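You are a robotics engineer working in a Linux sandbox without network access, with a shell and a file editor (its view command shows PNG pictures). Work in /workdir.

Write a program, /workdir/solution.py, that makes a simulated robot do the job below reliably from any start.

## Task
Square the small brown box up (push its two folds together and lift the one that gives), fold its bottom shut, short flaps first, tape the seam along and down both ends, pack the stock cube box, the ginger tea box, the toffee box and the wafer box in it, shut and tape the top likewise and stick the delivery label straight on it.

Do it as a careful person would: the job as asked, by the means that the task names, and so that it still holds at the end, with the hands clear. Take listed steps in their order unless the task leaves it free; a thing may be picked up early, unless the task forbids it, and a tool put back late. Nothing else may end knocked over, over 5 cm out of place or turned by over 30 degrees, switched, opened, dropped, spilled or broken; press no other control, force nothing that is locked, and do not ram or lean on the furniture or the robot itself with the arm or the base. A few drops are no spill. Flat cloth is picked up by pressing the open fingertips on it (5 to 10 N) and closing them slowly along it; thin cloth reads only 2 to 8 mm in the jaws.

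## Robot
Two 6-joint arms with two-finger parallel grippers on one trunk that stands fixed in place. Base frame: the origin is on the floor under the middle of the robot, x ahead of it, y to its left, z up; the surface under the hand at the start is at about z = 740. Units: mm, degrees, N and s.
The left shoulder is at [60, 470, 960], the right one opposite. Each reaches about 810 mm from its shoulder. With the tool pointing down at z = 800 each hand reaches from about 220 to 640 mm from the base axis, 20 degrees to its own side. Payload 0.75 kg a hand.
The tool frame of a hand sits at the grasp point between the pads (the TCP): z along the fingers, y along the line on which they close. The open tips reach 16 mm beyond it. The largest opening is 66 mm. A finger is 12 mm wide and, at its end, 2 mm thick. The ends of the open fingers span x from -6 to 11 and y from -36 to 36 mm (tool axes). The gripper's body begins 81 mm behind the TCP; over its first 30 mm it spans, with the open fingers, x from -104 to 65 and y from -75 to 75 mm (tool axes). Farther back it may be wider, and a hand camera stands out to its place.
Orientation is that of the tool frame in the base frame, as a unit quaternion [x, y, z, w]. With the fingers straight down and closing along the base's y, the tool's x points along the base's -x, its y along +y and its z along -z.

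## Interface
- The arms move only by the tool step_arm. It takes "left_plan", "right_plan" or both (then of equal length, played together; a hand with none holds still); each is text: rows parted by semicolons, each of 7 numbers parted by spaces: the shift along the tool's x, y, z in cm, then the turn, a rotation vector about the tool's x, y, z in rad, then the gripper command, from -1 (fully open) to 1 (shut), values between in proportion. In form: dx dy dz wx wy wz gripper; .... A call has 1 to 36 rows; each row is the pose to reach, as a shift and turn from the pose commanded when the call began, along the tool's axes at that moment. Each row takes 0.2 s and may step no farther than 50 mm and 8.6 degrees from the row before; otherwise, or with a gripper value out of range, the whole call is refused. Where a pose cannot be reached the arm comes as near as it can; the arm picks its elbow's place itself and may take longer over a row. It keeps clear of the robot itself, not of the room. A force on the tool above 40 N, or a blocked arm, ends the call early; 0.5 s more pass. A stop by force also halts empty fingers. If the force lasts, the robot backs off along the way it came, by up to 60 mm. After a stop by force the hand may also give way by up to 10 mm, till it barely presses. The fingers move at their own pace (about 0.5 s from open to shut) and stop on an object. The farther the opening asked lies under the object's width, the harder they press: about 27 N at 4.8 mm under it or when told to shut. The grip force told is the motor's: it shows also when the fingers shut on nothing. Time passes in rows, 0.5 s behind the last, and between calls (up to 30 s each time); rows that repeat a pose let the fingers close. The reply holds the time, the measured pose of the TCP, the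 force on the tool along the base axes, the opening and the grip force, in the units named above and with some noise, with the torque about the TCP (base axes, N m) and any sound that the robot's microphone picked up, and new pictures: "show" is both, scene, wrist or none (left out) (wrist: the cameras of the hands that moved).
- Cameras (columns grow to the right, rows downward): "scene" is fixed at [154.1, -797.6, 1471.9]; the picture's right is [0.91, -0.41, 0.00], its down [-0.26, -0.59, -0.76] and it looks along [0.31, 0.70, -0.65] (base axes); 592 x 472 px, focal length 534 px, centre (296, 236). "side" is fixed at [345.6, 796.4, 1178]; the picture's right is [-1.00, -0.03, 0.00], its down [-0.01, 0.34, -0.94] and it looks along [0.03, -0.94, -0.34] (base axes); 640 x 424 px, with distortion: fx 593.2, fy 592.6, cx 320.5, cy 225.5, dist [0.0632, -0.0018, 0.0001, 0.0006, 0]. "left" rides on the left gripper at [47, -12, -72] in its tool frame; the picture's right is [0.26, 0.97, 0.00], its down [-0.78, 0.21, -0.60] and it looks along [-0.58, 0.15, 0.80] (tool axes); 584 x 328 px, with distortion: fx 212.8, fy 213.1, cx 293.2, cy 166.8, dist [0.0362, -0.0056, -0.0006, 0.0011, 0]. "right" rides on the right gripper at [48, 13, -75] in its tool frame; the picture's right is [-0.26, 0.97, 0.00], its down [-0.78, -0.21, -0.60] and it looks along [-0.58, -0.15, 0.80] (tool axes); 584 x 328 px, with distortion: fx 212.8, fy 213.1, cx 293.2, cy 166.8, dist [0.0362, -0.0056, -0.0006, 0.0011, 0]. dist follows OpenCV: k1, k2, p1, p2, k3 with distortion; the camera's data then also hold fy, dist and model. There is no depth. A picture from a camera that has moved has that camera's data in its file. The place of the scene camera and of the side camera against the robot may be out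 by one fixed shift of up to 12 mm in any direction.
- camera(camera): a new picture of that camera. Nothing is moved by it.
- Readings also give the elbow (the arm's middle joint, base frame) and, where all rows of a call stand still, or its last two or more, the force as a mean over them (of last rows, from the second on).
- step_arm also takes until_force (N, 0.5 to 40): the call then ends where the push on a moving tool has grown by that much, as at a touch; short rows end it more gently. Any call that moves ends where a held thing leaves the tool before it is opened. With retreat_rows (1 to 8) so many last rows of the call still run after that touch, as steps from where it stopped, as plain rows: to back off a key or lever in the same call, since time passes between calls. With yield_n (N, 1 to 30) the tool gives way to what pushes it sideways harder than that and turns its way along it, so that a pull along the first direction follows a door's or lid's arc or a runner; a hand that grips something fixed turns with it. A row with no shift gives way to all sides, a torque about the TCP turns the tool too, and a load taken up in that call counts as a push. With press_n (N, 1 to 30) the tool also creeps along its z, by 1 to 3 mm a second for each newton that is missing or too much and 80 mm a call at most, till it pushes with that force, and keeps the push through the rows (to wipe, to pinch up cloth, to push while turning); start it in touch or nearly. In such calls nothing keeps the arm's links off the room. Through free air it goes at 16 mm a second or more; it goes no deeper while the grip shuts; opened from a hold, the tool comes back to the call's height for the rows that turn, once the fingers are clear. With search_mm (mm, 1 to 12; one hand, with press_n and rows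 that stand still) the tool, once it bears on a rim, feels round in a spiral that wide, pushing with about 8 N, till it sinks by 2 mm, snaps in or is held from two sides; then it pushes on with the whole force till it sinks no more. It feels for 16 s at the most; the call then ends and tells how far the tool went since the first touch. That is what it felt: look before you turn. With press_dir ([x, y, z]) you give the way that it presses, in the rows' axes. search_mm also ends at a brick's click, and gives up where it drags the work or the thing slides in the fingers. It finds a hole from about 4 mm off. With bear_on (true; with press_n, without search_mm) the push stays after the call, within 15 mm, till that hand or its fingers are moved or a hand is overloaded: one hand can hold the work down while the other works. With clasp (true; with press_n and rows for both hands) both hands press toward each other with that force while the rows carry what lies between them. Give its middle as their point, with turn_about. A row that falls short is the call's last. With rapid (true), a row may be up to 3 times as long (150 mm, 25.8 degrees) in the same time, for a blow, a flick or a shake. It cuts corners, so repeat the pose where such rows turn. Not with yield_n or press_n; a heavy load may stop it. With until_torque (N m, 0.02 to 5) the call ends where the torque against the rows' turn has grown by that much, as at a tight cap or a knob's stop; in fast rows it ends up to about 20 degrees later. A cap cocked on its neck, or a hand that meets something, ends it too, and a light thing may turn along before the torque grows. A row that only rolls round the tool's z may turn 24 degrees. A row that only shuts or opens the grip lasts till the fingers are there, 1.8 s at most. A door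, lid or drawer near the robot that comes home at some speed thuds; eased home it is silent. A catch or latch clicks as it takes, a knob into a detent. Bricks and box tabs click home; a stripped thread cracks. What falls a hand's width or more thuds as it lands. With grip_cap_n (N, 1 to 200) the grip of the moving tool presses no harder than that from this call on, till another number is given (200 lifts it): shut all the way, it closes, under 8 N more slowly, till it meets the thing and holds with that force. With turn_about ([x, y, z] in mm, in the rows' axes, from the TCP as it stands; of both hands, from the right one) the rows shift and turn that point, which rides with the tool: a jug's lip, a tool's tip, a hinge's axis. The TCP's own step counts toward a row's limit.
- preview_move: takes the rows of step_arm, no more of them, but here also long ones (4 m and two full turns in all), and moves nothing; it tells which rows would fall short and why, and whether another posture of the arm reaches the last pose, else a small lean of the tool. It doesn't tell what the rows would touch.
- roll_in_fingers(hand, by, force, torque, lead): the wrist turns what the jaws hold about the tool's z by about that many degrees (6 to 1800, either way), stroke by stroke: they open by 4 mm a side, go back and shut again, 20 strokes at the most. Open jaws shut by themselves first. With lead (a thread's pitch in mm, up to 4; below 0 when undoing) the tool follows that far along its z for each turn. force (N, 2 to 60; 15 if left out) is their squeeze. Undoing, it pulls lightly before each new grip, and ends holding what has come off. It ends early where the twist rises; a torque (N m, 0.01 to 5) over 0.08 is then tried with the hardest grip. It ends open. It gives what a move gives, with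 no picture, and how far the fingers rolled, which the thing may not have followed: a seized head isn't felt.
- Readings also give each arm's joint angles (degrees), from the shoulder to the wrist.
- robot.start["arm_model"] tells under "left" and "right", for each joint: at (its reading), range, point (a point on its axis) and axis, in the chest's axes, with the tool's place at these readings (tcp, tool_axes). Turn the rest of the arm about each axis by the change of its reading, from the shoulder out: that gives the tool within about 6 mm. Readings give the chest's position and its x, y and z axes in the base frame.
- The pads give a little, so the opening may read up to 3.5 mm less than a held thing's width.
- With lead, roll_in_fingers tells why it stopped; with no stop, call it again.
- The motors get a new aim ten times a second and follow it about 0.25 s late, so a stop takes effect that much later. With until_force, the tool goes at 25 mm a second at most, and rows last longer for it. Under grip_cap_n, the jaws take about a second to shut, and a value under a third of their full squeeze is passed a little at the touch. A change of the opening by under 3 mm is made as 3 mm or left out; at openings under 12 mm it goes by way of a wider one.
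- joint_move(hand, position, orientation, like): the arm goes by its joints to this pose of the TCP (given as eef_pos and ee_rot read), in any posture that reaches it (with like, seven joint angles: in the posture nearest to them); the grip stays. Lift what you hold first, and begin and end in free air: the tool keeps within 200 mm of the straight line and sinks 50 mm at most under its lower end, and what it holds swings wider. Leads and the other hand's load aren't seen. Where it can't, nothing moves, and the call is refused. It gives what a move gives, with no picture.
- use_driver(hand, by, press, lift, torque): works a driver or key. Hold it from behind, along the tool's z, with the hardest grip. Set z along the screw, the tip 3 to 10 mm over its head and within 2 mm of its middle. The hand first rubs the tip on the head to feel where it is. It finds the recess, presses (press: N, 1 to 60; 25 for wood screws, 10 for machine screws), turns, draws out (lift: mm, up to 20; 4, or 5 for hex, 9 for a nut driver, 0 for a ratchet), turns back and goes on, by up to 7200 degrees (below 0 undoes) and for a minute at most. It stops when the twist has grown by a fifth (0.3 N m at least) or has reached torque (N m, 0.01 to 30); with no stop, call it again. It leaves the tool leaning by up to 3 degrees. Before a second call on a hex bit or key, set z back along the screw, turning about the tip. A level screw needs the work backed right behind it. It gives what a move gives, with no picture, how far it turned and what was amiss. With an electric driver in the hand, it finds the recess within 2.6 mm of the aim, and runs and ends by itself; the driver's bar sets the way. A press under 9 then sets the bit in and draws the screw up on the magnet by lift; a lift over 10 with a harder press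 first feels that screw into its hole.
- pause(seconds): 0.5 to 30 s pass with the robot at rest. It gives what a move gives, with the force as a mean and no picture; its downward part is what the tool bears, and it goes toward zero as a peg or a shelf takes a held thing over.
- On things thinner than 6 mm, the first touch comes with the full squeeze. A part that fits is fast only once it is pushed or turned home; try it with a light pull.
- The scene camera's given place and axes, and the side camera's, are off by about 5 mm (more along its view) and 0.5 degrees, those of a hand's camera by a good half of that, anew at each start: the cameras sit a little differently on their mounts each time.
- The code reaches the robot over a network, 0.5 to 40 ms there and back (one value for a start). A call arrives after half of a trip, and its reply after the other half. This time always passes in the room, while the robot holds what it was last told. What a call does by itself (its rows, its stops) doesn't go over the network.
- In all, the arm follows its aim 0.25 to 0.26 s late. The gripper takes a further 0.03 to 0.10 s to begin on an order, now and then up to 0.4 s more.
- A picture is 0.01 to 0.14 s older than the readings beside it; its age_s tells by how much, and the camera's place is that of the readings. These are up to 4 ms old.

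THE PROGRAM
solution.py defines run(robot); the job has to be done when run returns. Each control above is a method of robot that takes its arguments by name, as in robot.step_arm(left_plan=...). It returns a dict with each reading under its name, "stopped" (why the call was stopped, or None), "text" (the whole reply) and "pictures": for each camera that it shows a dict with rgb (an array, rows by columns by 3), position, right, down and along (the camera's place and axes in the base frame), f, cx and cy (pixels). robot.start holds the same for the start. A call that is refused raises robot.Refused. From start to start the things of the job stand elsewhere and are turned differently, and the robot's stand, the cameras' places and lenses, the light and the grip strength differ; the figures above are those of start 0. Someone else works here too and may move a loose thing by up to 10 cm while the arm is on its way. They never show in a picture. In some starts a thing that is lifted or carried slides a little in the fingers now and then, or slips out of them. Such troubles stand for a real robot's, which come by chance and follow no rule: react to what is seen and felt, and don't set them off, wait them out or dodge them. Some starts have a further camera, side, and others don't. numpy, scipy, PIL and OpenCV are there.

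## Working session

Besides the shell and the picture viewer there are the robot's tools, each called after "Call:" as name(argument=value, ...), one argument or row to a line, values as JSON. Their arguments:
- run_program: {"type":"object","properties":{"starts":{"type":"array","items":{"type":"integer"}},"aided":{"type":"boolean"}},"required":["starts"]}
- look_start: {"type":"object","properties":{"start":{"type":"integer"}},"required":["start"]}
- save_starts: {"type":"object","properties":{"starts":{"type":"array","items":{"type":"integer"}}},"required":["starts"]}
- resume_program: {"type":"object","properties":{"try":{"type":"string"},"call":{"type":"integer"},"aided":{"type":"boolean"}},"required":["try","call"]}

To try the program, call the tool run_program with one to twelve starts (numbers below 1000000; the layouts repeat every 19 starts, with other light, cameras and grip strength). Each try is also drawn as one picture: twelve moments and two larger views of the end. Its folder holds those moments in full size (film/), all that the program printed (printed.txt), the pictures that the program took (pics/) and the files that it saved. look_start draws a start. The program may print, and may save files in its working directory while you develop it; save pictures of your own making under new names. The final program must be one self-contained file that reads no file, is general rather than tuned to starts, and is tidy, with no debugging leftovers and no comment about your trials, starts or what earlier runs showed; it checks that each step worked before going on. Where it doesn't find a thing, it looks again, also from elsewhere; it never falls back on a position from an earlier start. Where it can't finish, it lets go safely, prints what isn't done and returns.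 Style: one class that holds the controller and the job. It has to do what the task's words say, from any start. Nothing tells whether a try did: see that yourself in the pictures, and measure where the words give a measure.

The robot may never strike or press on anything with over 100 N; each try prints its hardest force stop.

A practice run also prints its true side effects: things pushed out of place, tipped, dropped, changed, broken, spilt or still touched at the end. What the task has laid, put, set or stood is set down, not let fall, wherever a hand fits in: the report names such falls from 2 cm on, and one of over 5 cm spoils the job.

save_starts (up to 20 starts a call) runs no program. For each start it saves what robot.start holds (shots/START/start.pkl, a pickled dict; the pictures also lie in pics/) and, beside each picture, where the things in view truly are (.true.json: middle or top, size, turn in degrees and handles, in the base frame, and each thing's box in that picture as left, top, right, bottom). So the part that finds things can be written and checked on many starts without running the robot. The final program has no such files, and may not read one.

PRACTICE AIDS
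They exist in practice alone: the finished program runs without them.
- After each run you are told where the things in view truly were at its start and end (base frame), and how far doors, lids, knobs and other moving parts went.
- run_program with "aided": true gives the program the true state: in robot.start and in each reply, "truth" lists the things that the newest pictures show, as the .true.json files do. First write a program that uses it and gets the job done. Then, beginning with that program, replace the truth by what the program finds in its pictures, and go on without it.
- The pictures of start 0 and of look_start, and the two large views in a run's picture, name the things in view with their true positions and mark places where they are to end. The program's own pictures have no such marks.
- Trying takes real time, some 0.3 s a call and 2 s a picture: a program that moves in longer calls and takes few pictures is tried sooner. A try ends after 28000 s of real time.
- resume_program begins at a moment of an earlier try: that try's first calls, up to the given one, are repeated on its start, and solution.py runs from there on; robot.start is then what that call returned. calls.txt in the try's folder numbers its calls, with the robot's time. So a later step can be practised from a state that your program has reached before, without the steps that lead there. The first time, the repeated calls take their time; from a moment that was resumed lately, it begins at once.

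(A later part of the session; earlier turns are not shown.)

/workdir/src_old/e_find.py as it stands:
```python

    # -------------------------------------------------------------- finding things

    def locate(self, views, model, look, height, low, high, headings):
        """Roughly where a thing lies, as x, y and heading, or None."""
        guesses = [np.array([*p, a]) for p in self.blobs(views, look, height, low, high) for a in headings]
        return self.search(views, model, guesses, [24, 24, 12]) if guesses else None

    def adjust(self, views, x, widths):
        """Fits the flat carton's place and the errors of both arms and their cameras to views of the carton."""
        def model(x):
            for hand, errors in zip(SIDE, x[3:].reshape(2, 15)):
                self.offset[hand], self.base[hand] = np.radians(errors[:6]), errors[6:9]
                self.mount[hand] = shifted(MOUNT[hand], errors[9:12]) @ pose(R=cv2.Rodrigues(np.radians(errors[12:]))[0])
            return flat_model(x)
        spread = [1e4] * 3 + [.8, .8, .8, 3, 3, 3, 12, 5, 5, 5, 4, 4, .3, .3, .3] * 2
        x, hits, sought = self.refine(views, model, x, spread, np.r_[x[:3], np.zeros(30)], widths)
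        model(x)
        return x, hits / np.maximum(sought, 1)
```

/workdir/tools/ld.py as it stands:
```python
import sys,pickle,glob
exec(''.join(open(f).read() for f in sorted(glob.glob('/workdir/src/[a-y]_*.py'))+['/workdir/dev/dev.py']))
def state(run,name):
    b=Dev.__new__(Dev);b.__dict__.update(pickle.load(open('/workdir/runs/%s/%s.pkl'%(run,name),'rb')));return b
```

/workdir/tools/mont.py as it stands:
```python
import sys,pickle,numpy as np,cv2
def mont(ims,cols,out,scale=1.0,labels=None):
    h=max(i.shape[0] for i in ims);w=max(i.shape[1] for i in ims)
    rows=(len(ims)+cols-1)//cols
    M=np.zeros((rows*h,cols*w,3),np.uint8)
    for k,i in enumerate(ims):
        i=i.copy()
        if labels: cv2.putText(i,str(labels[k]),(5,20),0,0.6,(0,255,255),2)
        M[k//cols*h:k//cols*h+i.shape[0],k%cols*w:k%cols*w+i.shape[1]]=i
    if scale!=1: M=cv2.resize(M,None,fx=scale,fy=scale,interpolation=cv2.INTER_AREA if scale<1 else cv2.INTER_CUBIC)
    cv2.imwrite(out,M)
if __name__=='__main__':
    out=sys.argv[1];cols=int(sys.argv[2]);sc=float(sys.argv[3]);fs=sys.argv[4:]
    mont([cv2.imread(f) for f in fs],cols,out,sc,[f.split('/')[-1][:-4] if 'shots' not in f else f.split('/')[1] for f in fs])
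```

```bash
cd /workdir && cat src/b_see.py src/d_look.py src/e_find.py
```

```text
# ------------------------------------------------------------------ pictures

# Colours as log(R / G) and log(B / G). Dark and white are greys, told apart by their brightness.
COLOURS = ['table', 'grey', 'card', 'tape', 'yellow', 'green', 'red', 'blue', 'dark', 'white', 'hidden']
SWATCHES = np.array([(0, -.15, .08), (1, 0, -.04), (1, .02, -.12), (2, .18, -.32), (2, .26, -.45), (3, .38, -.8),
                     (3, .38, -.6), (4, .17, -1), (4, .1, -.62), (5, -.45, -.6), (5, -.25, -.32), (6, .9, -.2),
                     (6, .45, -.1), (7, -.38, .38)], np.float32)


def chroma(rgb, blur=.8):
    logs = np.log(cv2.GaussianBlur(rgb, (0, 0), blur) + 12)
    return logs[..., ::2] - logs[..., 1:2]


def colour_cast(rgb):
    """A camera's cast, told by the card in one of its pictures."""
    away = chroma(rgb).reshape(-1, 2) - SWATCHES[3, 1:]
    return .7 * np.median(np.vstack([away[np.linalg.norm(away, axis=1) < .14], np.zeros((300, 2), np.float32)]), 0)


def classify(rgb, cast):
    """The colour of each pixel, as its place in COLOURS."""
    hues = chroma(rgb) - cast
    distances = ((hues[:, :, None] - SWATCHES[:, 1:]) ** 2).sum(-1)
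    colours = SWATCHES[distances.argmin(-1), 0].astype(np.uint8)
    light = cv2.GaussianBlur(rgb[..., 1], (0, 0), .8)
    table = np.median(np.append(light[(colours == 0) & (light > 70)], [130] * 500))
    colours[(colours < 2) & (light < .5 * table)] = COLOURS.index('dark')
    colours[(colours < 2) & (np.abs(hues - SWATCHES[1, 1:]).sum(-1) < .18) & (light > min(1.3 * table, 220))] = COLOURS.index('white')
    return colours


def evidence(view, look):
    """For each pixel 1, 0 or -1: it has a colour named in look before the slash, after it, or another."""
    if look not in view:
        own, doubtful = (np.isin(view['colours'], [COLOURS.index(name) for name in names.split()])
                         for names in (look + ' hidden').split('/'))
        own = cv2.morphologyEx(own.astype(np.uint8), cv2.MORPH_CLOSE, np.ones((11 if look.startswith('white') else 5,) * 2))
        if look != CARD:
            cv2.fillPoly(own, cv2.findContours(own, cv2.RETR_EXTERNAL, cv2.CHAIN_APPROX_SIMPLE)[0], 1)
        view[look] = np.where(own, 1, doubtful - 1).astype(np.float32)
    return view[look]


def project(view, camera, points):
    seen = (points - camera[:3, 3]) @ camera[:3, :3]
    return seen[:, :2] / np.maximum(seen[:, 2:], 15) * view['focus'] + view['centre']


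def rays(view, pixels):
    """Directions of pixels in the camera's frame."""
    return unit(np.concatenate([(pixels - view['centre']) / view['focus'], np.ones_like(pixels[..., :1])], -1))


def outline(view, pixels, groups):
    """The mask that convex shapes cover, and the corners round each. A group lists a shape's rows of pixels."""
    mask = np.zeros(view['colours'].shape, np.uint8)
    hulls = [group[cv2.convexHull(pixels[group].astype(np.float32), returnPoints=False)[:, 0]] for group in groups]
    for hull in hulls:
        cv2.fillConvexPoly(mask, np.rint(pixels[hull] * 8).astype(np.int32), 1, shift=3)
    return mask, hulls


def edges(view, look, pixels, groups, width):
    """Seeks the picture's edges across a model's outline.

    Gives A and b such that A @ pixels.ravel() - b are the distances to them, and the number of places sought.
    """
    mask, hulls = outline(view, pixels, groups)
    first, second = np.concatenate(hulls), np.concatenate([np.roll(hull, -1) for hull in hulls])
    counts = (np.linalg.norm(pixels[second] - pixels[first], axis=1) / 5).astype(int)
    share = np.concatenate([(np.arange(n) + .75) / (n + .5) for n in counts])[:, None]
    first, second = np.repeat(first, counts), np.repeat(second, counts)
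    points = pixels[first] * (1 - share) + pixels[second] * share
    normals = unit(pixels[second] - pixels[first]) @ [[0, -1], [1, 0]]

    def across(image, steps, order=0):
        return map_coordinates(image, (points[:, None] + steps[..., None] * normals[:, None]).T[::-1], order=order).T

    steps = np.arange(-width - 4., width + 5)
    profile = across(evidence(view, look), steps)
    sought = ~across(mask, np.array([2., 4.])).any(1) & (np.abs(profile[:, width + 2:width + 7]).min(1) > 0)
    step = np.lib.stride_tricks.sliding_window_view(profile, 8, 1) @ [1, 1, 1, 1, -1, -1, -1, -1]
    worth = np.where(step >= 6, np.cumsum(profile, 1)[:, 3:-4] - .5 * np.abs(steps[3:-4]), -999)
    found = steps[3:-4][worth.argmax(1)] + .5
    shades = np.stack([across(layer, found[:, None] + np.arange(-4., 5), 1) for layer in view['layers']], -1)
    slope = np.maximum((np.diff(shades, axis=1) * (shades[:, -2:-1] - shades[:, 1:2])).sum(-1), 1e-3) ** 3
    found += slope @ np.arange(-3.5, 4) / slope.sum(1)
    good = ~across(mask, np.array([2., 4.])).any(1) & (step.max(1, initial=0) >= 6)
    A = np.zeros((len(points), *pixels.shape))
    A[np.arange(len(A)), first], A[np.arange(len(A)), second] = normals * (1 - share), normals * share
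    return A[good].reshape(-1, pixels.size), ((points * normals).sum(1) + found)[good], (sought | good).sum()


def grown(mask, pixels):
    return cv2.dilate(mask.astype(np.uint8), cv2.getStructuringElement(cv2.MORPH_ELLIPSE, (2 * pixels + 1,) * 2)) > 0

    # -------------------------------------------------------------- looking

    def viewpoints(self, hand, target, distance, slant, ignore=(), fan=180, count=300):
        """Postures from which the hand's camera has a free sight of a point, just past the fingertips."""
        found, chance, solids = [], self.random.uniform, self.obstacles(ignore)
        theirs, sizes = self.balls(OTHER[hand], self.wanted[OTHER[hand]])
        for _ in range(count):
            along = lean(rot(UP, heading(target - SHOULDER[hand]) + chance(-fan, fan)) @ EX, chance(*slant))
            eye = target - chance(*distance) * along
            camera = pose(eye, rot(along, chance(0, 360)) @ axes(along, x=EX) @ rot(EX, -17))
            postures = [q for q in self.postures(hand, camera @ inv(self.mount[hand])) if self.ease(q[None]) > 10]
            sight = np.linspace(eye, target - 70 * along, 12)
            if postures and (np.linalg.norm(sight[:, None] - theirs, axis=2) - sizes).min() > 30 \
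                    and all(block_distance(sight, solid).min() > 15 for solid in solids):
                found += postures
        found = np.reshape(found, (-1, 6))
        return found[(self.clearance(hand, found, opening=OPEN) > 35) & (found[:, 2] < 2.5)] if len(found) else found

    def picture(self, hand):
        """A view from a hand's camera: straightened, sorted by colour, with the arms marked as hiding it."""
        shot = self.call('camera', camera=hand)['pictures'][hand]
        view = dict(hand=hand, joints=self.joints(hand), focus=np.array([shot['f'], shot.get('fy', shot['f'])]),
                    centre=np.array([shot['cx'], shot['cy']]) - .5)
        lens = np.vstack([np.column_stack([np.diag(view['focus']), view['centre']]), UP])
        rgb = cv2.undistort(shot['rgb'], lens, np.array(shot.get('dist', [0] * 5), float)).astype(np.float32)
        colours = view['colours'] = classify(rgb, self.cast.setdefault(hand, colour_cast(rgb)))
        fingers = np.vstack([(FINGER + [0, self.reading[hand + '_width'] / 2, 0]) * [1, s, 1] for s in (1, -1)])
        fingers = outline(view, project(view, self.mount[hand], fingers), np.arange(len(fingers)).reshape(2, -1))[0]
        other, (height, width) = OTHER[hand], colours.shape
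        centres, radii = self.balls(other, self.joints(other), held=np.zeros((0, 4)))
        centres = apply(inv(self.camera(view)), centres[0])
        sight = rays(view, np.stack(np.meshgrid(np.arange(1.5, width, 4), np.arange(1.5, height, 4)), -1))
        beside = np.sqrt(np.abs((centres ** 2).sum(1) - np.maximum(sight @ centres.T, 0) ** 2)) - radii
        beside = cv2.resize(beside.min(-1), (width, height))
        plain = grown(~grown(~np.isin(colours, [COLOURS.index('grey'), COLOURS.index('dark')]) & (fingers == 0), 2), 3)
        vivid = np.isin(colours, [COLOURS.index(name) for name in ('yellow', 'green', 'red', 'blue')])
        hidden = ~vivid & ((fingers > 0) | (beside < -2)) | plain & (grown(fingers, 20) | (beside < 30))
        colours[hidden | grown(rgb.max(-1) == 0, 2)] = COLOURS.index('hidden')
        return dict(view, rgb=rgb, layers=[*cv2.split(chroma(rgb, .4)), rgb[..., 1] / 500])

    def camera(self, view):
        return self.tool(view['hand'], view['joints']) @ self.mount[view['hand']]

    def drawn(self, views, model):
        """The pixels of a model's corners in each view, and for each look the rows of its shapes."""
        shapes = [shape for look in model for shape in model[look]]
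        rows = iter(np.split(np.arange(sum(map(len, shapes))), np.cumsum([len(shape) for shape in shapes])))
        pixels = np.array([project(view, self.camera(view), np.vstack(shapes)) for view in views])
        return pixels, {look: [next(rows) for _ in model[look]] for look in model}

    def cover(self, views, model):
        """The sum of the evidence that a model covers."""
        pixels, groups = self.drawn(views, model)
        total = 0
        for (view, seen), look in itertools.product(zip(views, pixels), groups):
            mask = outline(view, seen, groups[look])[0]
            total += cv2.mean(evidence(view, look), mask)[0] * cv2.countNonZero(mask)
        return total

    def search(self, views, model, guesses, steps):
        """The parameters, climbed to from the best of some guesses, with which a model covers most evidence."""
        results = []
        for score, x in sorted(((self.cover(views, model(x)), x) for x in guesses), key=lambda r: -r[0])[:3]:
            for scale in (1, .5, .25, .12):
                before = None
                while before != score:
                    before = score
                    for step in np.vstack([np.diag(steps), -np.diag(steps)]) * scale:
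                        trial = self.cover(views, model(x + step)) if step.any() else score
                        if trial > score + 2:
                            score, x = trial, x + step
            results.append((score, np.array(x, float)))
        return max(results, key=lambda r: r[0])[1]

    def refine(self, views, model, x, spread, prior=None, widths=(10, 6, 3, 2)):
        """Fits a model's outline to the edges in the views.

        Gives its numbers, for each view how many edge points it hit and sought, and how unsure each number is.
        """
        prior = x if prior is None else prior
        for width in widths:
            pixels, groups = self.drawn(views, model(x))
            slopes = np.stack([self.drawn(views, model(x + d))[0] - pixels for d in .01 * np.eye(len(x))], -1) / .01
            found = [(k, *edges(view, look, pixels[k], groups[look], width))
                     for k, view in enumerate(views) for look in groups]
            misses = np.concatenate([A @ pixels[k].ravel() - b for k, A, b, _ in found])
            J = np.vstack([A @ slopes[k].reshape(-1, len(x)) for k, A, _, _ in found])
            step, stiff = np.zeros(len(x)), (max(width / 3, 1) / np.array(spread, float)) ** 2
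            for scale in (1, .5, .3, .25, .25):
                weighted = J.T / (1 + ((misses + J @ step) / (scale * width)) ** 2)
                step = -np.linalg.solve(weighted @ J + np.diag(stiff), weighted @ misses + stiff * (x - prior))
            x = x + step
        owners = np.concatenate([[k] * len(b) for k, _, b, _ in found]).astype(int)
        hits = np.bincount(owners, np.abs(misses + J @ step) < 1.5, len(views))
        sought = np.bincount([k for k, *_ in found], [sought for *_, sought in found])
        return x, hits, sought, np.sqrt(np.diag(np.linalg.inv(weighted @ J + np.diag(stiff))))

    def blobs(self, views, look, height, low, high):
        """Where patches of a look lie at some height, within these bounds of x and y."""
        found = []
        for view in views:
            camera = self.camera(view)
            _, _, stats, middles = cv2.connectedComponentsWithStats(cv2.erode((evidence(view, look) > 0).astype(np.uint8), None))
            for sight in rays(view, middles[1:][stats[1:, 4] > 40]) @ camera[:3, :3].T:
                point = (camera[:3, 3] + sight * (height - camera[2, 3]) / min(sight[2], -.01))[:2]
                if (point > low).all() and (point < high).all():
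                    found.append(point)
        return found

    # -------------------------------------------------------------- finding things

    def note(self, name, x):
        """Keeps what is known of a thing; the box is one thing in whichever stance."""
        self.known[name] = np.array(x, float)
        if name in STANCES:
            self.stance = name
        if name != 'label':
            self.solids['box' if name in STANCES else name] = THINGS[name]['solids'](self.known[name])

    def fit(self, views, name, guesses):
        """A thing's numbers as some views show them, and whether its outline matches them well."""
        model, spread = THINGS[name]['model'], np.array(THINGS[name]['spread'])
        x = self.search(views, model, guesses, np.r_[20, 20, 10, np.where(spread[3:] > 10, 24, 0)])
        prior = np.where(spread > 10, x, x if name in GOODS else guesses[0])
        x, hits, sought, doubt = self.refine(views, model, x, spread, prior)
        return x, hits.sum() > max(.5 * sought.sum(), 12) and doubt[:3].max() < 2

    def spot(self, views, name, low, high, headings, extras=()):
        """Guesses at a thing's numbers, from the patches of its colour between two corners of the table."""
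        patches = self.blobs(views, THINGS[name]['look'], THINGS[name]['height'], low, high)
        return [np.r_[p, a, extras] for p in patches for a in headings]

    def see(self, hand, name, here=False, tries=4):
        """Finds a thing anew with a hand's camera: from where that is, if here, and else or then from elsewhere."""
        kind, before, views = THINGS[name], self.known[name], []
        x = before
        for attempt in range(tries):
            if attempt or not here:
                if attempt > 1 and OTHER[hand] not in self.busy:
                    self.park(OTHER[hand])
                places = self.viewpoints(hand, np.r_[x[:2], kind['height']], np.add(kind['distance'], [0, 60 * attempt]),
                                         np.add(kind['slant'], [0, 5 * attempt]),
                                         ('box' if name in (*STANCES, 'label') else name,),
                                         22 + 15 * attempt if name in BOX_HEIGHT else 180)
                places = [q for q in places if all(apart(self.tool(hand, q), self.tool(hand, view['joints']))[1] > 35
                                                   for view in views)]
                if not places:
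                    continue
                self.opening[hand] = OPEN
                self.travel(hand, min(places, key=lambda q: np.abs(q - self.wanted[hand]).sum()))
            views = views[-1:] + [self.picture(hand)]
            turns = (0, 45, 90, 135) if name in GOODS else before[2] + np.array([-25, 0, 25])
            guesses = [before] + [guess for face in (range(3) if name in GOODS and attempt else [None])
                                  for guess in self.spot(views, name, before[:2] - 130 - 60 * attempt, before[:2] + 130 + 60 * attempt,
                                                         turns, before[3:] if face is None else face)]
            x, sure = self.fit(views, name, guesses)
            if sure:
                self.note(name, x)
                return x
        raise Trouble('the %s is not to be seen' % ('box' if name in STANCES else name))

    def adjust(self, views, x, widths):
        """Fits the flat carton's place and the errors of both arms and their cameras to views of the carton."""
        def model(x):
            for hand, errors in zip(SIDE, x[3:].reshape(2, 15)):
                self.offset[hand], self.base[hand] = np.radians(errors[:6]), errors[6:9]
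                self.mount[hand] = shifted(MOUNT[hand], errors[9:12]) @ pose(R=cv2.Rodrigues(np.radians(errors[12:]))[0])
            return flat_model(x)
        spread = [1e4] * 3 + [.8, .8, .8, 3, 3, 3, 12, 5, 5, 5, 4, 4, .3, .3, .3] * 2
        x, hits, sought, _ = self.refine(views, model, x, spread, np.r_[x[:3], np.zeros(30)], widths)
        model(x)
        return x, hits / np.maximum(sought, 1)

    def overview(self, shift):
        """Pictures of the whole table from both hands, high above it."""
        def above(hand, pitch):
            R = rot(EY, -pitch) @ rot(UP, -15 * SIDE[hand]) @ DOWN
            return pose([310 + 2 * pitch, 230 * SIDE[hand] - 100 + shift, 1110], R)
        views = []
        for hand in sorted(SIDE, key=lambda h: -self.arm_gap(h, self.postures(h, above(h, -5))[0])[0]):
            self.reach(hand, [above(hand, -5), above(hand, 15)])
        for pitch in (-5, 15):
            self.move({hand: [above(hand, pitch)] * 2 for hand in SIDE})
            views += [self.picture(hand) for hand in SIDE]
        return views

    def tour(self, hand, target, count=7):
        """Pictures of a point from postures that differ as much as they can."""
        places, chosen, views = self.viewpoints(hand, target, (200, 430), (0, 55), ('unseen',), count=1200), [self.wanted[hand]], []
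        for _ in range(min(count, len(places))):
            chosen.append(places[np.linalg.norm((places[:, None] - chosen) * [2, 2, 2, 1, 1.5, .7], axis=2).min(1).argmax()])
        chosen = chosen[1:]
        while chosen:
            self.travel(hand, chosen.pop(np.argmin([np.abs(q - self.wanted[hand]).sum() for q in chosen])))
            views.append(self.picture(hand))
        return views

    def survey(self):
        """Calibrates both arms on the flat carton's outline, and finds everything on the table."""
        self.solids['unseen'] = [block(pose(), [175, -800, 700], [900, 600, 830]), block(pose(), [640, -800, 700], [900, 600, 1050])]
        views = self.overview(self.random.uniform(-60, 60) if self.cast else 0)
        guesses = self.spot(views, 'flat', (120, -600), (680, 100), range(-135, -40, 30))
        if not guesses:
            raise Trouble('the flat box is not to be seen')
        x = np.r_[self.search(views, flat_model, guesses, [24, 24, 12]), np.zeros(30)]
        x, _ = self.adjust(views, x, (40, 30, 20, 10, 5, 3))
        for hand in SIDE:
            self.park(OTHER[hand])
            views += self.tour(hand, apply(lying(x), [-60 * SIDE[hand], 0, 0]))
        x, shares = self.adjust(views, x, (30, 20, 10, 5, 3, 2, 2))
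        if np.sort(shares)[2] < .45:
            raise Trouble('the pictures of the flat box do not agree')
        self.note('flat', x[:3])
        areas = {'tape gun': ((200, -850), (780, -200), (-30, 0, 30, 60)), 'feeder': ((380, -150), (780, 450), (-30, 0, 30)),
                 'leaflet': ((550, -750), (1100, 250), (-30, 0, 30)),
                 **{name: ((170, -220), (740, 480), (0, 45, 90, 135), 0) for name in GOODS}}
        for name, area in areas.items():
            guesses, model = self.spot(views[:4], name, *area), THINGS[name]['model']
            if not guesses and name != 'leaflet':
                raise Trouble('the %s is not to be seen' % name)
            if name == 'feeder':
                model = lambda x: {**THINGS['feeder']['model'](x), 'dark/white grey': [corners(feeder_solids(x)[0])]}
            if guesses:
                rough = self.search(views[:4], model, guesses, np.r_[24, 24, 12, np.zeros(len(guesses[0]) - 3)])
                self.note(name, self.fit(views, name, [rough])[0])
        del self.solids['unseen']
        self.gun_home = self.known['tape gun']
```

```bash
cd /workdir && cat dev/dev.py; cat tools/dry3.py; cat tools/off.py; cat tools/sub.py; ls tools exp
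```

```text
import pickle, copy, os, sys, time, json, glob
np.set_printoptions(precision=1, suppress=True, linewidth=200)
BOX = 'small brown box'; GUN = 'red tape gun'
CAL = {14: {'left': ([0.58, 0.16, -0.21, -1.47, 0.73, 0.54], [2.81, 1.14, -0.34], [3.89, 0.92, -1.22, -0.23, 0.09, 0.03]), 'right': ([-0.28, 0.34, 0.01, 0.17, 1.78, -2.11], [6.31, 3.36, 1.95], [-1.63, -2.21, 0.02, 0.01, 0.04, 0.06])},
       9: {'left': ([0.48, 0.13, -0.14, -1.39, 2.03, 1.8], [6.86, -0.15, -1.77], [3.53, -1.6, 3.56, 0, -0.32, -0.22]), 'right': ([-0.19, 0.29, -0.75, 1.05, -3.46, -3.8], [-16.41, 0.32, -0.52], [3.01, -0.58, 2.34, -0.07, -0.02, 0.01])},
       4: {'left': ([0.66, 0.52, -0.81, -1.32, -3.4, 4.07], [-10.55, -0.43, 0.76], [3.29, 0.65, -4.82, 0.2, -0.16, -0.15]), 'right': ([-0.88, -0.39, 0.38, 2.55, -0.03, -0.78], [-0.21, 0.72, 0.43], [-0.03, 0.59, 4.35, -0.21, -0.18, -0.15])}}
class Dev(Packer):
    """logging, truth and resume; mark(name) stores the state so that resume=(try, name) goes on from there"""
    def __init__(self, robot, cal=None, resume=None, old=None):
        self.n = 0; self.truth = {}
        if resume or old: robot_start = robot.start
        if resume:
            self.__dict__.update(pickle.load(open('/workdir/runs/%s/%s.pkl' % resume, 'rb'))); self.robot = robot
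        elif old:
            l = [l for l in pickle.load(open('/workdir/runs/%s/log.pkl' % old[0], 'rb')) if l['n'] == old[1]][-1]
            robot.start = l['state']; Packer.__init__(self, robot); self.n = old[1]
            self.command, self.way, self.trim, self.wanted, self.truth = [dict(l[k]) for k in ('cmd', 'way', 'trim', 'qd', 'truth')]
            self.opening = {h: (1 - g) * 33 for h, g in l['grip'].items()}
        else:
            Packer.__init__(self, robot)
            for t in robot.start.get('truth') or []: self.truth[t['name']] = dict(t, n=0)
        if cal is not None:
            for h in SIDE:
                o, b, m = CAL[cal][h]; self.offset[h] = np.radians(o); self.base[h] = np.array(b)
                self.mount[h] = pose(m[:3]) @ MOUNT[h] @ pose(R=Rotation.from_rotvec(m[3:], degrees=True).as_matrix())
    def call(self, control, **a):
        self.n += 1
        r = Packer.call(self, control, **a)
        for t in r.get('truth') or []: self.truth[t['name']] = dict(t, n=self.n)
        if control == 'step_arm' and not r['stopped']:
            for h in SIDE:
                if h + '_plan' in a: open('moves.txt', 'a').write(json.dumps([self.n, h, sys._getframe(2).f_code.co_name, *[np.round(v, 5).tolist() for v in (self.wanted[h], self.joints(h), self.way[h], self.trim[h] - lag(h, self.wanted[h], self.way[h], self.load[h]), self.load[h], r[h + '_contact_force'])]]) + '\n')
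        for line in r['text'].split('\n'):
            k = line.split(':')[0]
            if not (k.startswith(('left_', 'right_', 'chest', 'clock', 'taken', 'stops so far')) or 'allow a turn' in k): print('  >', self.n, line[:250])
        return r
    def mark(self, name):
        d = {k: v for k, v in self.__dict__.items() if k != 'robot'}
        d['reading'] = {k: v for k, v in self.reading.items() if k != 'pictures'}
        pickle.dump(d, open(name + '.pkl', 'wb')); print('MARK', name, 'call', self.n, 't=%.0f' % self.reading['clock'])
    def snap(self, cam, name=None):
        r = self.call('camera', camera=cam); p = r['pictures'][cam]
        cv2.imwrite('%03d_%s.png' % (self.n, name or cam), p['rgb'][:, :, ::-1])
        pickle.dump(dict(p=p, cam=cam, q={h: self.joints(h) for h in SIDE}, truth=r.get('truth'), offset=self.offset, base=self.base, mount=self.mount, width={h: self.reading[h + '_width'] for h in SIDE}), open('%03d_%s.pk' % (self.n, name or cam), 'wb'))
        return p
    def tell(self, tag, hands='lr', things=()):
        r = self.reading; s = '%d %s t=%.0f' % (self.n, tag, r['clock'])
        for h in SIDE:
            if h[0] in hands: s += ' | %s %s e%s F%s w%.1f' % (h[0].upper(), self.at(h)[:3, 3].round().astype(int), (self.at(h)[:3, 3] - self.aim(h)[:3, 3]).round().astype(int), np.round(r[h + '_contact_force']).astype(int), r[h + '_width'])
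        ang = {''.join(w[0] for w in n.split()[3:]): t['now'] for n, t in sorted(self.truth.items()) if 'now' in t and t['n'] == self.n}
        s += ' | ' + ' '.join('%s %.0f' % a for a in ang.items() if min(abs(a[1]), abs(a[1] - 90)) > 1.5 and (a[0] not in ('bw', 'rw') or 'lw' not in ang))
        for n in things:
            t = self.truth.get(n)
            if t and t['n'] == self.n: s += ' | %s %s y%d t%d %s' % (n[:5], np.array(t['centre'], int), t['yaw'], t['tilt'], np.array(t.get('handles', []), int).ravel())
        print(' '.join(s.split()))
    def true_box(self, fresh=1):
        """origin in the middle, X left->right, Y to the top flaps, Z front->back"""
        M = {'front': (0, 0, -76.75), 'back': (0, 0, 76.75), 'left': (-111.75, 0, 0), 'right': (111.75, 0, 0)}; A = []; P = []
        last = max(t['n'] for n, t in self.truth.items() if n.startswith(BOX))
        for n, t in self.truth.items():
            w = n.split()[3:]
            if not n.startswith(BOX) or t['n'] < last - fresh + 1 or w == ['inside']: continue
            if not w: A.append(M['front']); P.append(t['centre'])
            elif w[1] == 'wall': A.append(M[w[0]]); P.append(t['centre'])
            else: A.append(np.add(M[w[0]], [0, (51 if w[0] in ('front', 'back') else 47) * (1 if w[1] == 'top' else -1), 0])); P.append(t['pivot'])
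        A, P = np.array(A, float), np.array(P, float)
        R = Rotation.align_vectors(P - P.mean(0), A - A.mean(0))[0].as_matrix()
        return pose(P.mean(0) - R @ A.mean(0), R)
    def true_solids(self):
        for n, t in self.truth.items():
            if 'size' in t and 'centre' in t and not n.startswith(BOX):
                self.solids[n] = [(pose(t['centre'], rot(UP, t['yaw'])), np.array(t['size']) / 2)]
    def gun_solids(self, start):
        g = {4: (417, -492, 0), 9: (566, -408, 18), 14: (414, -486, 10)}[start]; G = pose([g[0], g[1], 769], rot(UP, g[2]))
        self.solids[GUN] = [block(G, [-154, -30, -29], [-20, -6, 16]), block(G, [80, -62, -29], [154, 10, 27])] + [block(G @ pose([35, 11, 0], rot(UP, a)), [-50, -27, -29], [50, 27, 29]) for a in (0, 60, 120)]
        return G
def load_truth(b, s):
    for f in glob.glob('/workdir/shots/%d/pics/*.true.json' % s):
        for t in [v for v in json.load(open(f)).values() if isinstance(v, list)][0]: b.truth[t['name']] = dict(t, n=0)
    b.true_solids(); b.G = b.gun_solids(s)
def best(b, h, cands, script, ignore=('box', 'table', 'arm'), cost=lambda *c: 0):
    out = []
    for c in cands:
        for p in b.ways(h, script(*c)): out.append((min(b.clearance(h, p, ignore).min(), 12) + min(b.ease(p), 15) - cost(*c), c, p))
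    if os.environ.get("V"): print([(o[1], round(o[0])) for o in out])
    if not out: raise Trouble('no candidate ' + h)
    sc, c, p = max(out, key=lambda o: o[0]); print(h, c, round(sc), np.degrees(p[0]).astype(int), np.degrees(p[-1]).astype(int)); return c, p
def which(robot):
    for s in CAL:
        if np.allclose(pickle.load(open('/workdir/shots/%d/start.pkl' % s, 'rb'))['left_eef_pos'], robot.start['left_eef_pos'], atol=2): return s
def true_B(b, fresh=2):
    """standing frame: z up, x away from the robot"""
    T = b.true_box(fresh); z = T[:3, 1] * np.sign(T[2, 1]); x = T[:3, 0] * np.sign(T[0, 0])
    print('B', T[:3, 3], 'yaw %.1f' % heading(x), 'z', z * 57.3)
    return pose(T[:3, 3], axes(UP, x=x))
def flank(B, f, a, t, s, side, sink=0, r=77, reach=22):
    """closed jaws, tool tilted inward by t, the flank on the flap's edge (or the tip on its face)"""
    H = hinge(f); R = hinge(f, t)[:3, :3] @ axes(-UP, y=side * EX)
    u = max(a, t + 23)
    p = np.array([r * sin(a), s, r * cos(a)]) - reach * np.array([sin(u), 0, cos(u)]) + 4.5 * np.array([-cos(u), 0, sin(u)])
    return B @ tip(apply(H, p) - sink * UP, R)
ROLLER = np.array([141, -49, 0.])
def gun_at(B, x, z, phi, y=0):
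    R = axes(-EY, x=EX * cos(phi) - UP * sin(phi))
    return B @ pose([x, y, z] - R @ ROLLER, R)
def lookat(b, h, point, dirs, dists=(170, 220)):
    out = []
    for d in dirs:
        for r in dists:
            for roll in range(0, 360, 30):
                z = unit(d); C = pose(point - r * z, rot(z, roll) @ axes(z, x=[.3, .2, 1]) @ rot(EX, -16)); T = C @ inv(b.mount[h])
                for q in b.postures(h, T): out.append((min(b.clearance(h, q)[0], 50) + min(b.ease(q[None]), 15) - 5 * np.abs(q - b.wanted[h]).sum(), q))
    sc, q = max(out, key=lambda o: o[0]); print('look', round(sc), np.degrees(q).astype(int)); b.travel(h, q); b.snap(h)
def gunpose(b):
    t = b.truth[GUN]; c = np.array(t['centre'], float); h = np.array(t['handles'], float).ravel()[:3] - c; Bi = inv(b.B)
    h = Bi[:3, :3] @ h; phi = math.degrees(math.atan2(h[2], -h[0])) + 11; r = apply(Bi, c) + axes(-EY, x=EX * cos(phi) - UP * sin(phi)) @ ROLLER
    return 'phi %.0f roller %s' % (phi, r.round()) if t['n'] == b.n else ''
def true_flat(T):
    loc = {'': (110, 0), ' left wall': (75, 0), ' back wall': (260, 0), ' right wall': (295, 0), ' left top flap': (75, 85), ' left bottom flap': (75, -85), ' right top flap': (295, 85), ' right bottom flap': (295, -85), ' front top flap': (110, 88.7), ' front bottom flap': (110, -88.7), ' back top flap': (260, 88.7), ' back bottom flap': (260, -88.7)}
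    A = np.array([v for k, v in loc.items() if BOX + k in T]); B = np.array([T[BOX + k]['centre'][:2] for k in loc if BOX + k in T])
    a = A - A.mean(0); b = B - B.mean(0); R = rot(UP, math.degrees(math.atan2((a[:, 0] * b[:, 1] - a[:, 1] * b[:, 0]).sum(), (a * b).sum())))
    return pose(np.r_[B.mean(0) - R[:2, :2] @ A.mean(0), 740], R)
import sys
src=open('/workdir/tools/dry2.py').read()
src=src.replace("r['clock']+=","r['pictures']={k:0 for k in ('left','right','scene')};r['clock']+=").replace("B.tell=tell;","""B.tell=tell
import glob,json
R.start['truth']=[t for f in glob.glob('/workdir/shots/%s/pics/*.true.json'%sys.argv[1]) for t in json.load(open(f))['things']]
""")
exec(src)
exec(open('/workdir/tools/ld.py').read())
sys.path.insert(0,'/workdir/tools')
from mont import mont
class Off(Packer):
    def __init__(s,st=14):
        class R: start=pickle.load(open('/workdir/shots/%d/start.pkl'%st,'rb'))
        Packer.__init__(s,R)
    def view(s,v):
        s.reading={**{h+'_joint angles':np.insert(np.degrees(v['q'][h]),2,0) for h in SIDE},**{h+'_width':v['width'][h] for h in SIDE}}
        h=v.get('hand') or v['cam'];s.call=lambda *a,**k:{'pictures':{h:v['p']}}
        w=s.picture(h);w['tag']=v.get('tag');return w
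PAL=np.array([(200,150,110),(128,128,128),(70,120,170),(0,120,255),(0,255,255),(0,200,0),(0,0,255),(255,0,0),(50,50,50),(255,255,255),(60,0,60)],np.uint8)
def bgr(v):
    return np.ascontiguousarray(v['rgb'][:,:,::-1]).astype(np.uint8)
def draw(b,v,models,cls=False,k=1):
    im=cv2.resize(PAL[v['colours']] if cls else bgr(v),None,fx=k,fy=k)
    for m in models:
        px,gr=b.drawn([v],m)
        for l in gr:
            for h in outline(v,px[0],gr[l])[1]: cv2.polylines(im,[np.rint(((px[0][h]+.5)*k-.5)*8).astype(np.int32)],True,(255,0,255),1,cv2.LINE_AA,3)
    return im

def old_views(run):
    L=pickle.load(open('/workdir/runs/%s/log.pkl'%run,'rb'));out=[];r=None
    for l in L:
        if 'clock' in l['r']: r=l['r']
        if l['what']=='cam' and l['name'] in SIDE and r: out.append(dict(p=l['r']['pictures'][l['name']],hand=l['name'],q={h:np.radians(np.delete(r[h+'_joint angles'],2)) for h in SIDE},width={h:r[h+'_width'] for h in SIDE},truth=l['r'].get('truth') or []))
    return out
def sub(f,a,b):
    s=open('/workdir/'+f).read();assert s.count(a)>=1,(f,a);open('/workdir/'+f,'w').write(s.replace(a,b))
def cut(f,a,b,new):
    s=open('/workdir/'+f).read();i=s.index(a);j=s.index(b,i) if b else len(s);open('/workdir/'+f,'w').write(s[:i]+new+s[j:])
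exp:
c1.py
e1.py
e10.py
e11.py
e12.py
e13.py
e14.py
e15.py
e16.py
e17.py
e18.py
e19.py
e2.py
e20.py
e21.py
e22.py
e23.py
e24.py
e25.py
e26.py
e27.py
e28.py
e29.py
e3.py
e30.py
e31.py
e4.py
e5.py
e6.py
e7.py
e8.py
e9.py

tools:
crop.py
dry.py
dry2.py
dry3.py
fitarm.py
fitarm2.py
fitkp.py
grip.py
gunmap.py
gunv.py
lay.py
ld.py
mont.py
off.py
ov.py
plot.py
pnp.py
sag.py
sag2.py
sag3.py
sub.py
t_cal.py
t_kin.py
t_rep.py
```

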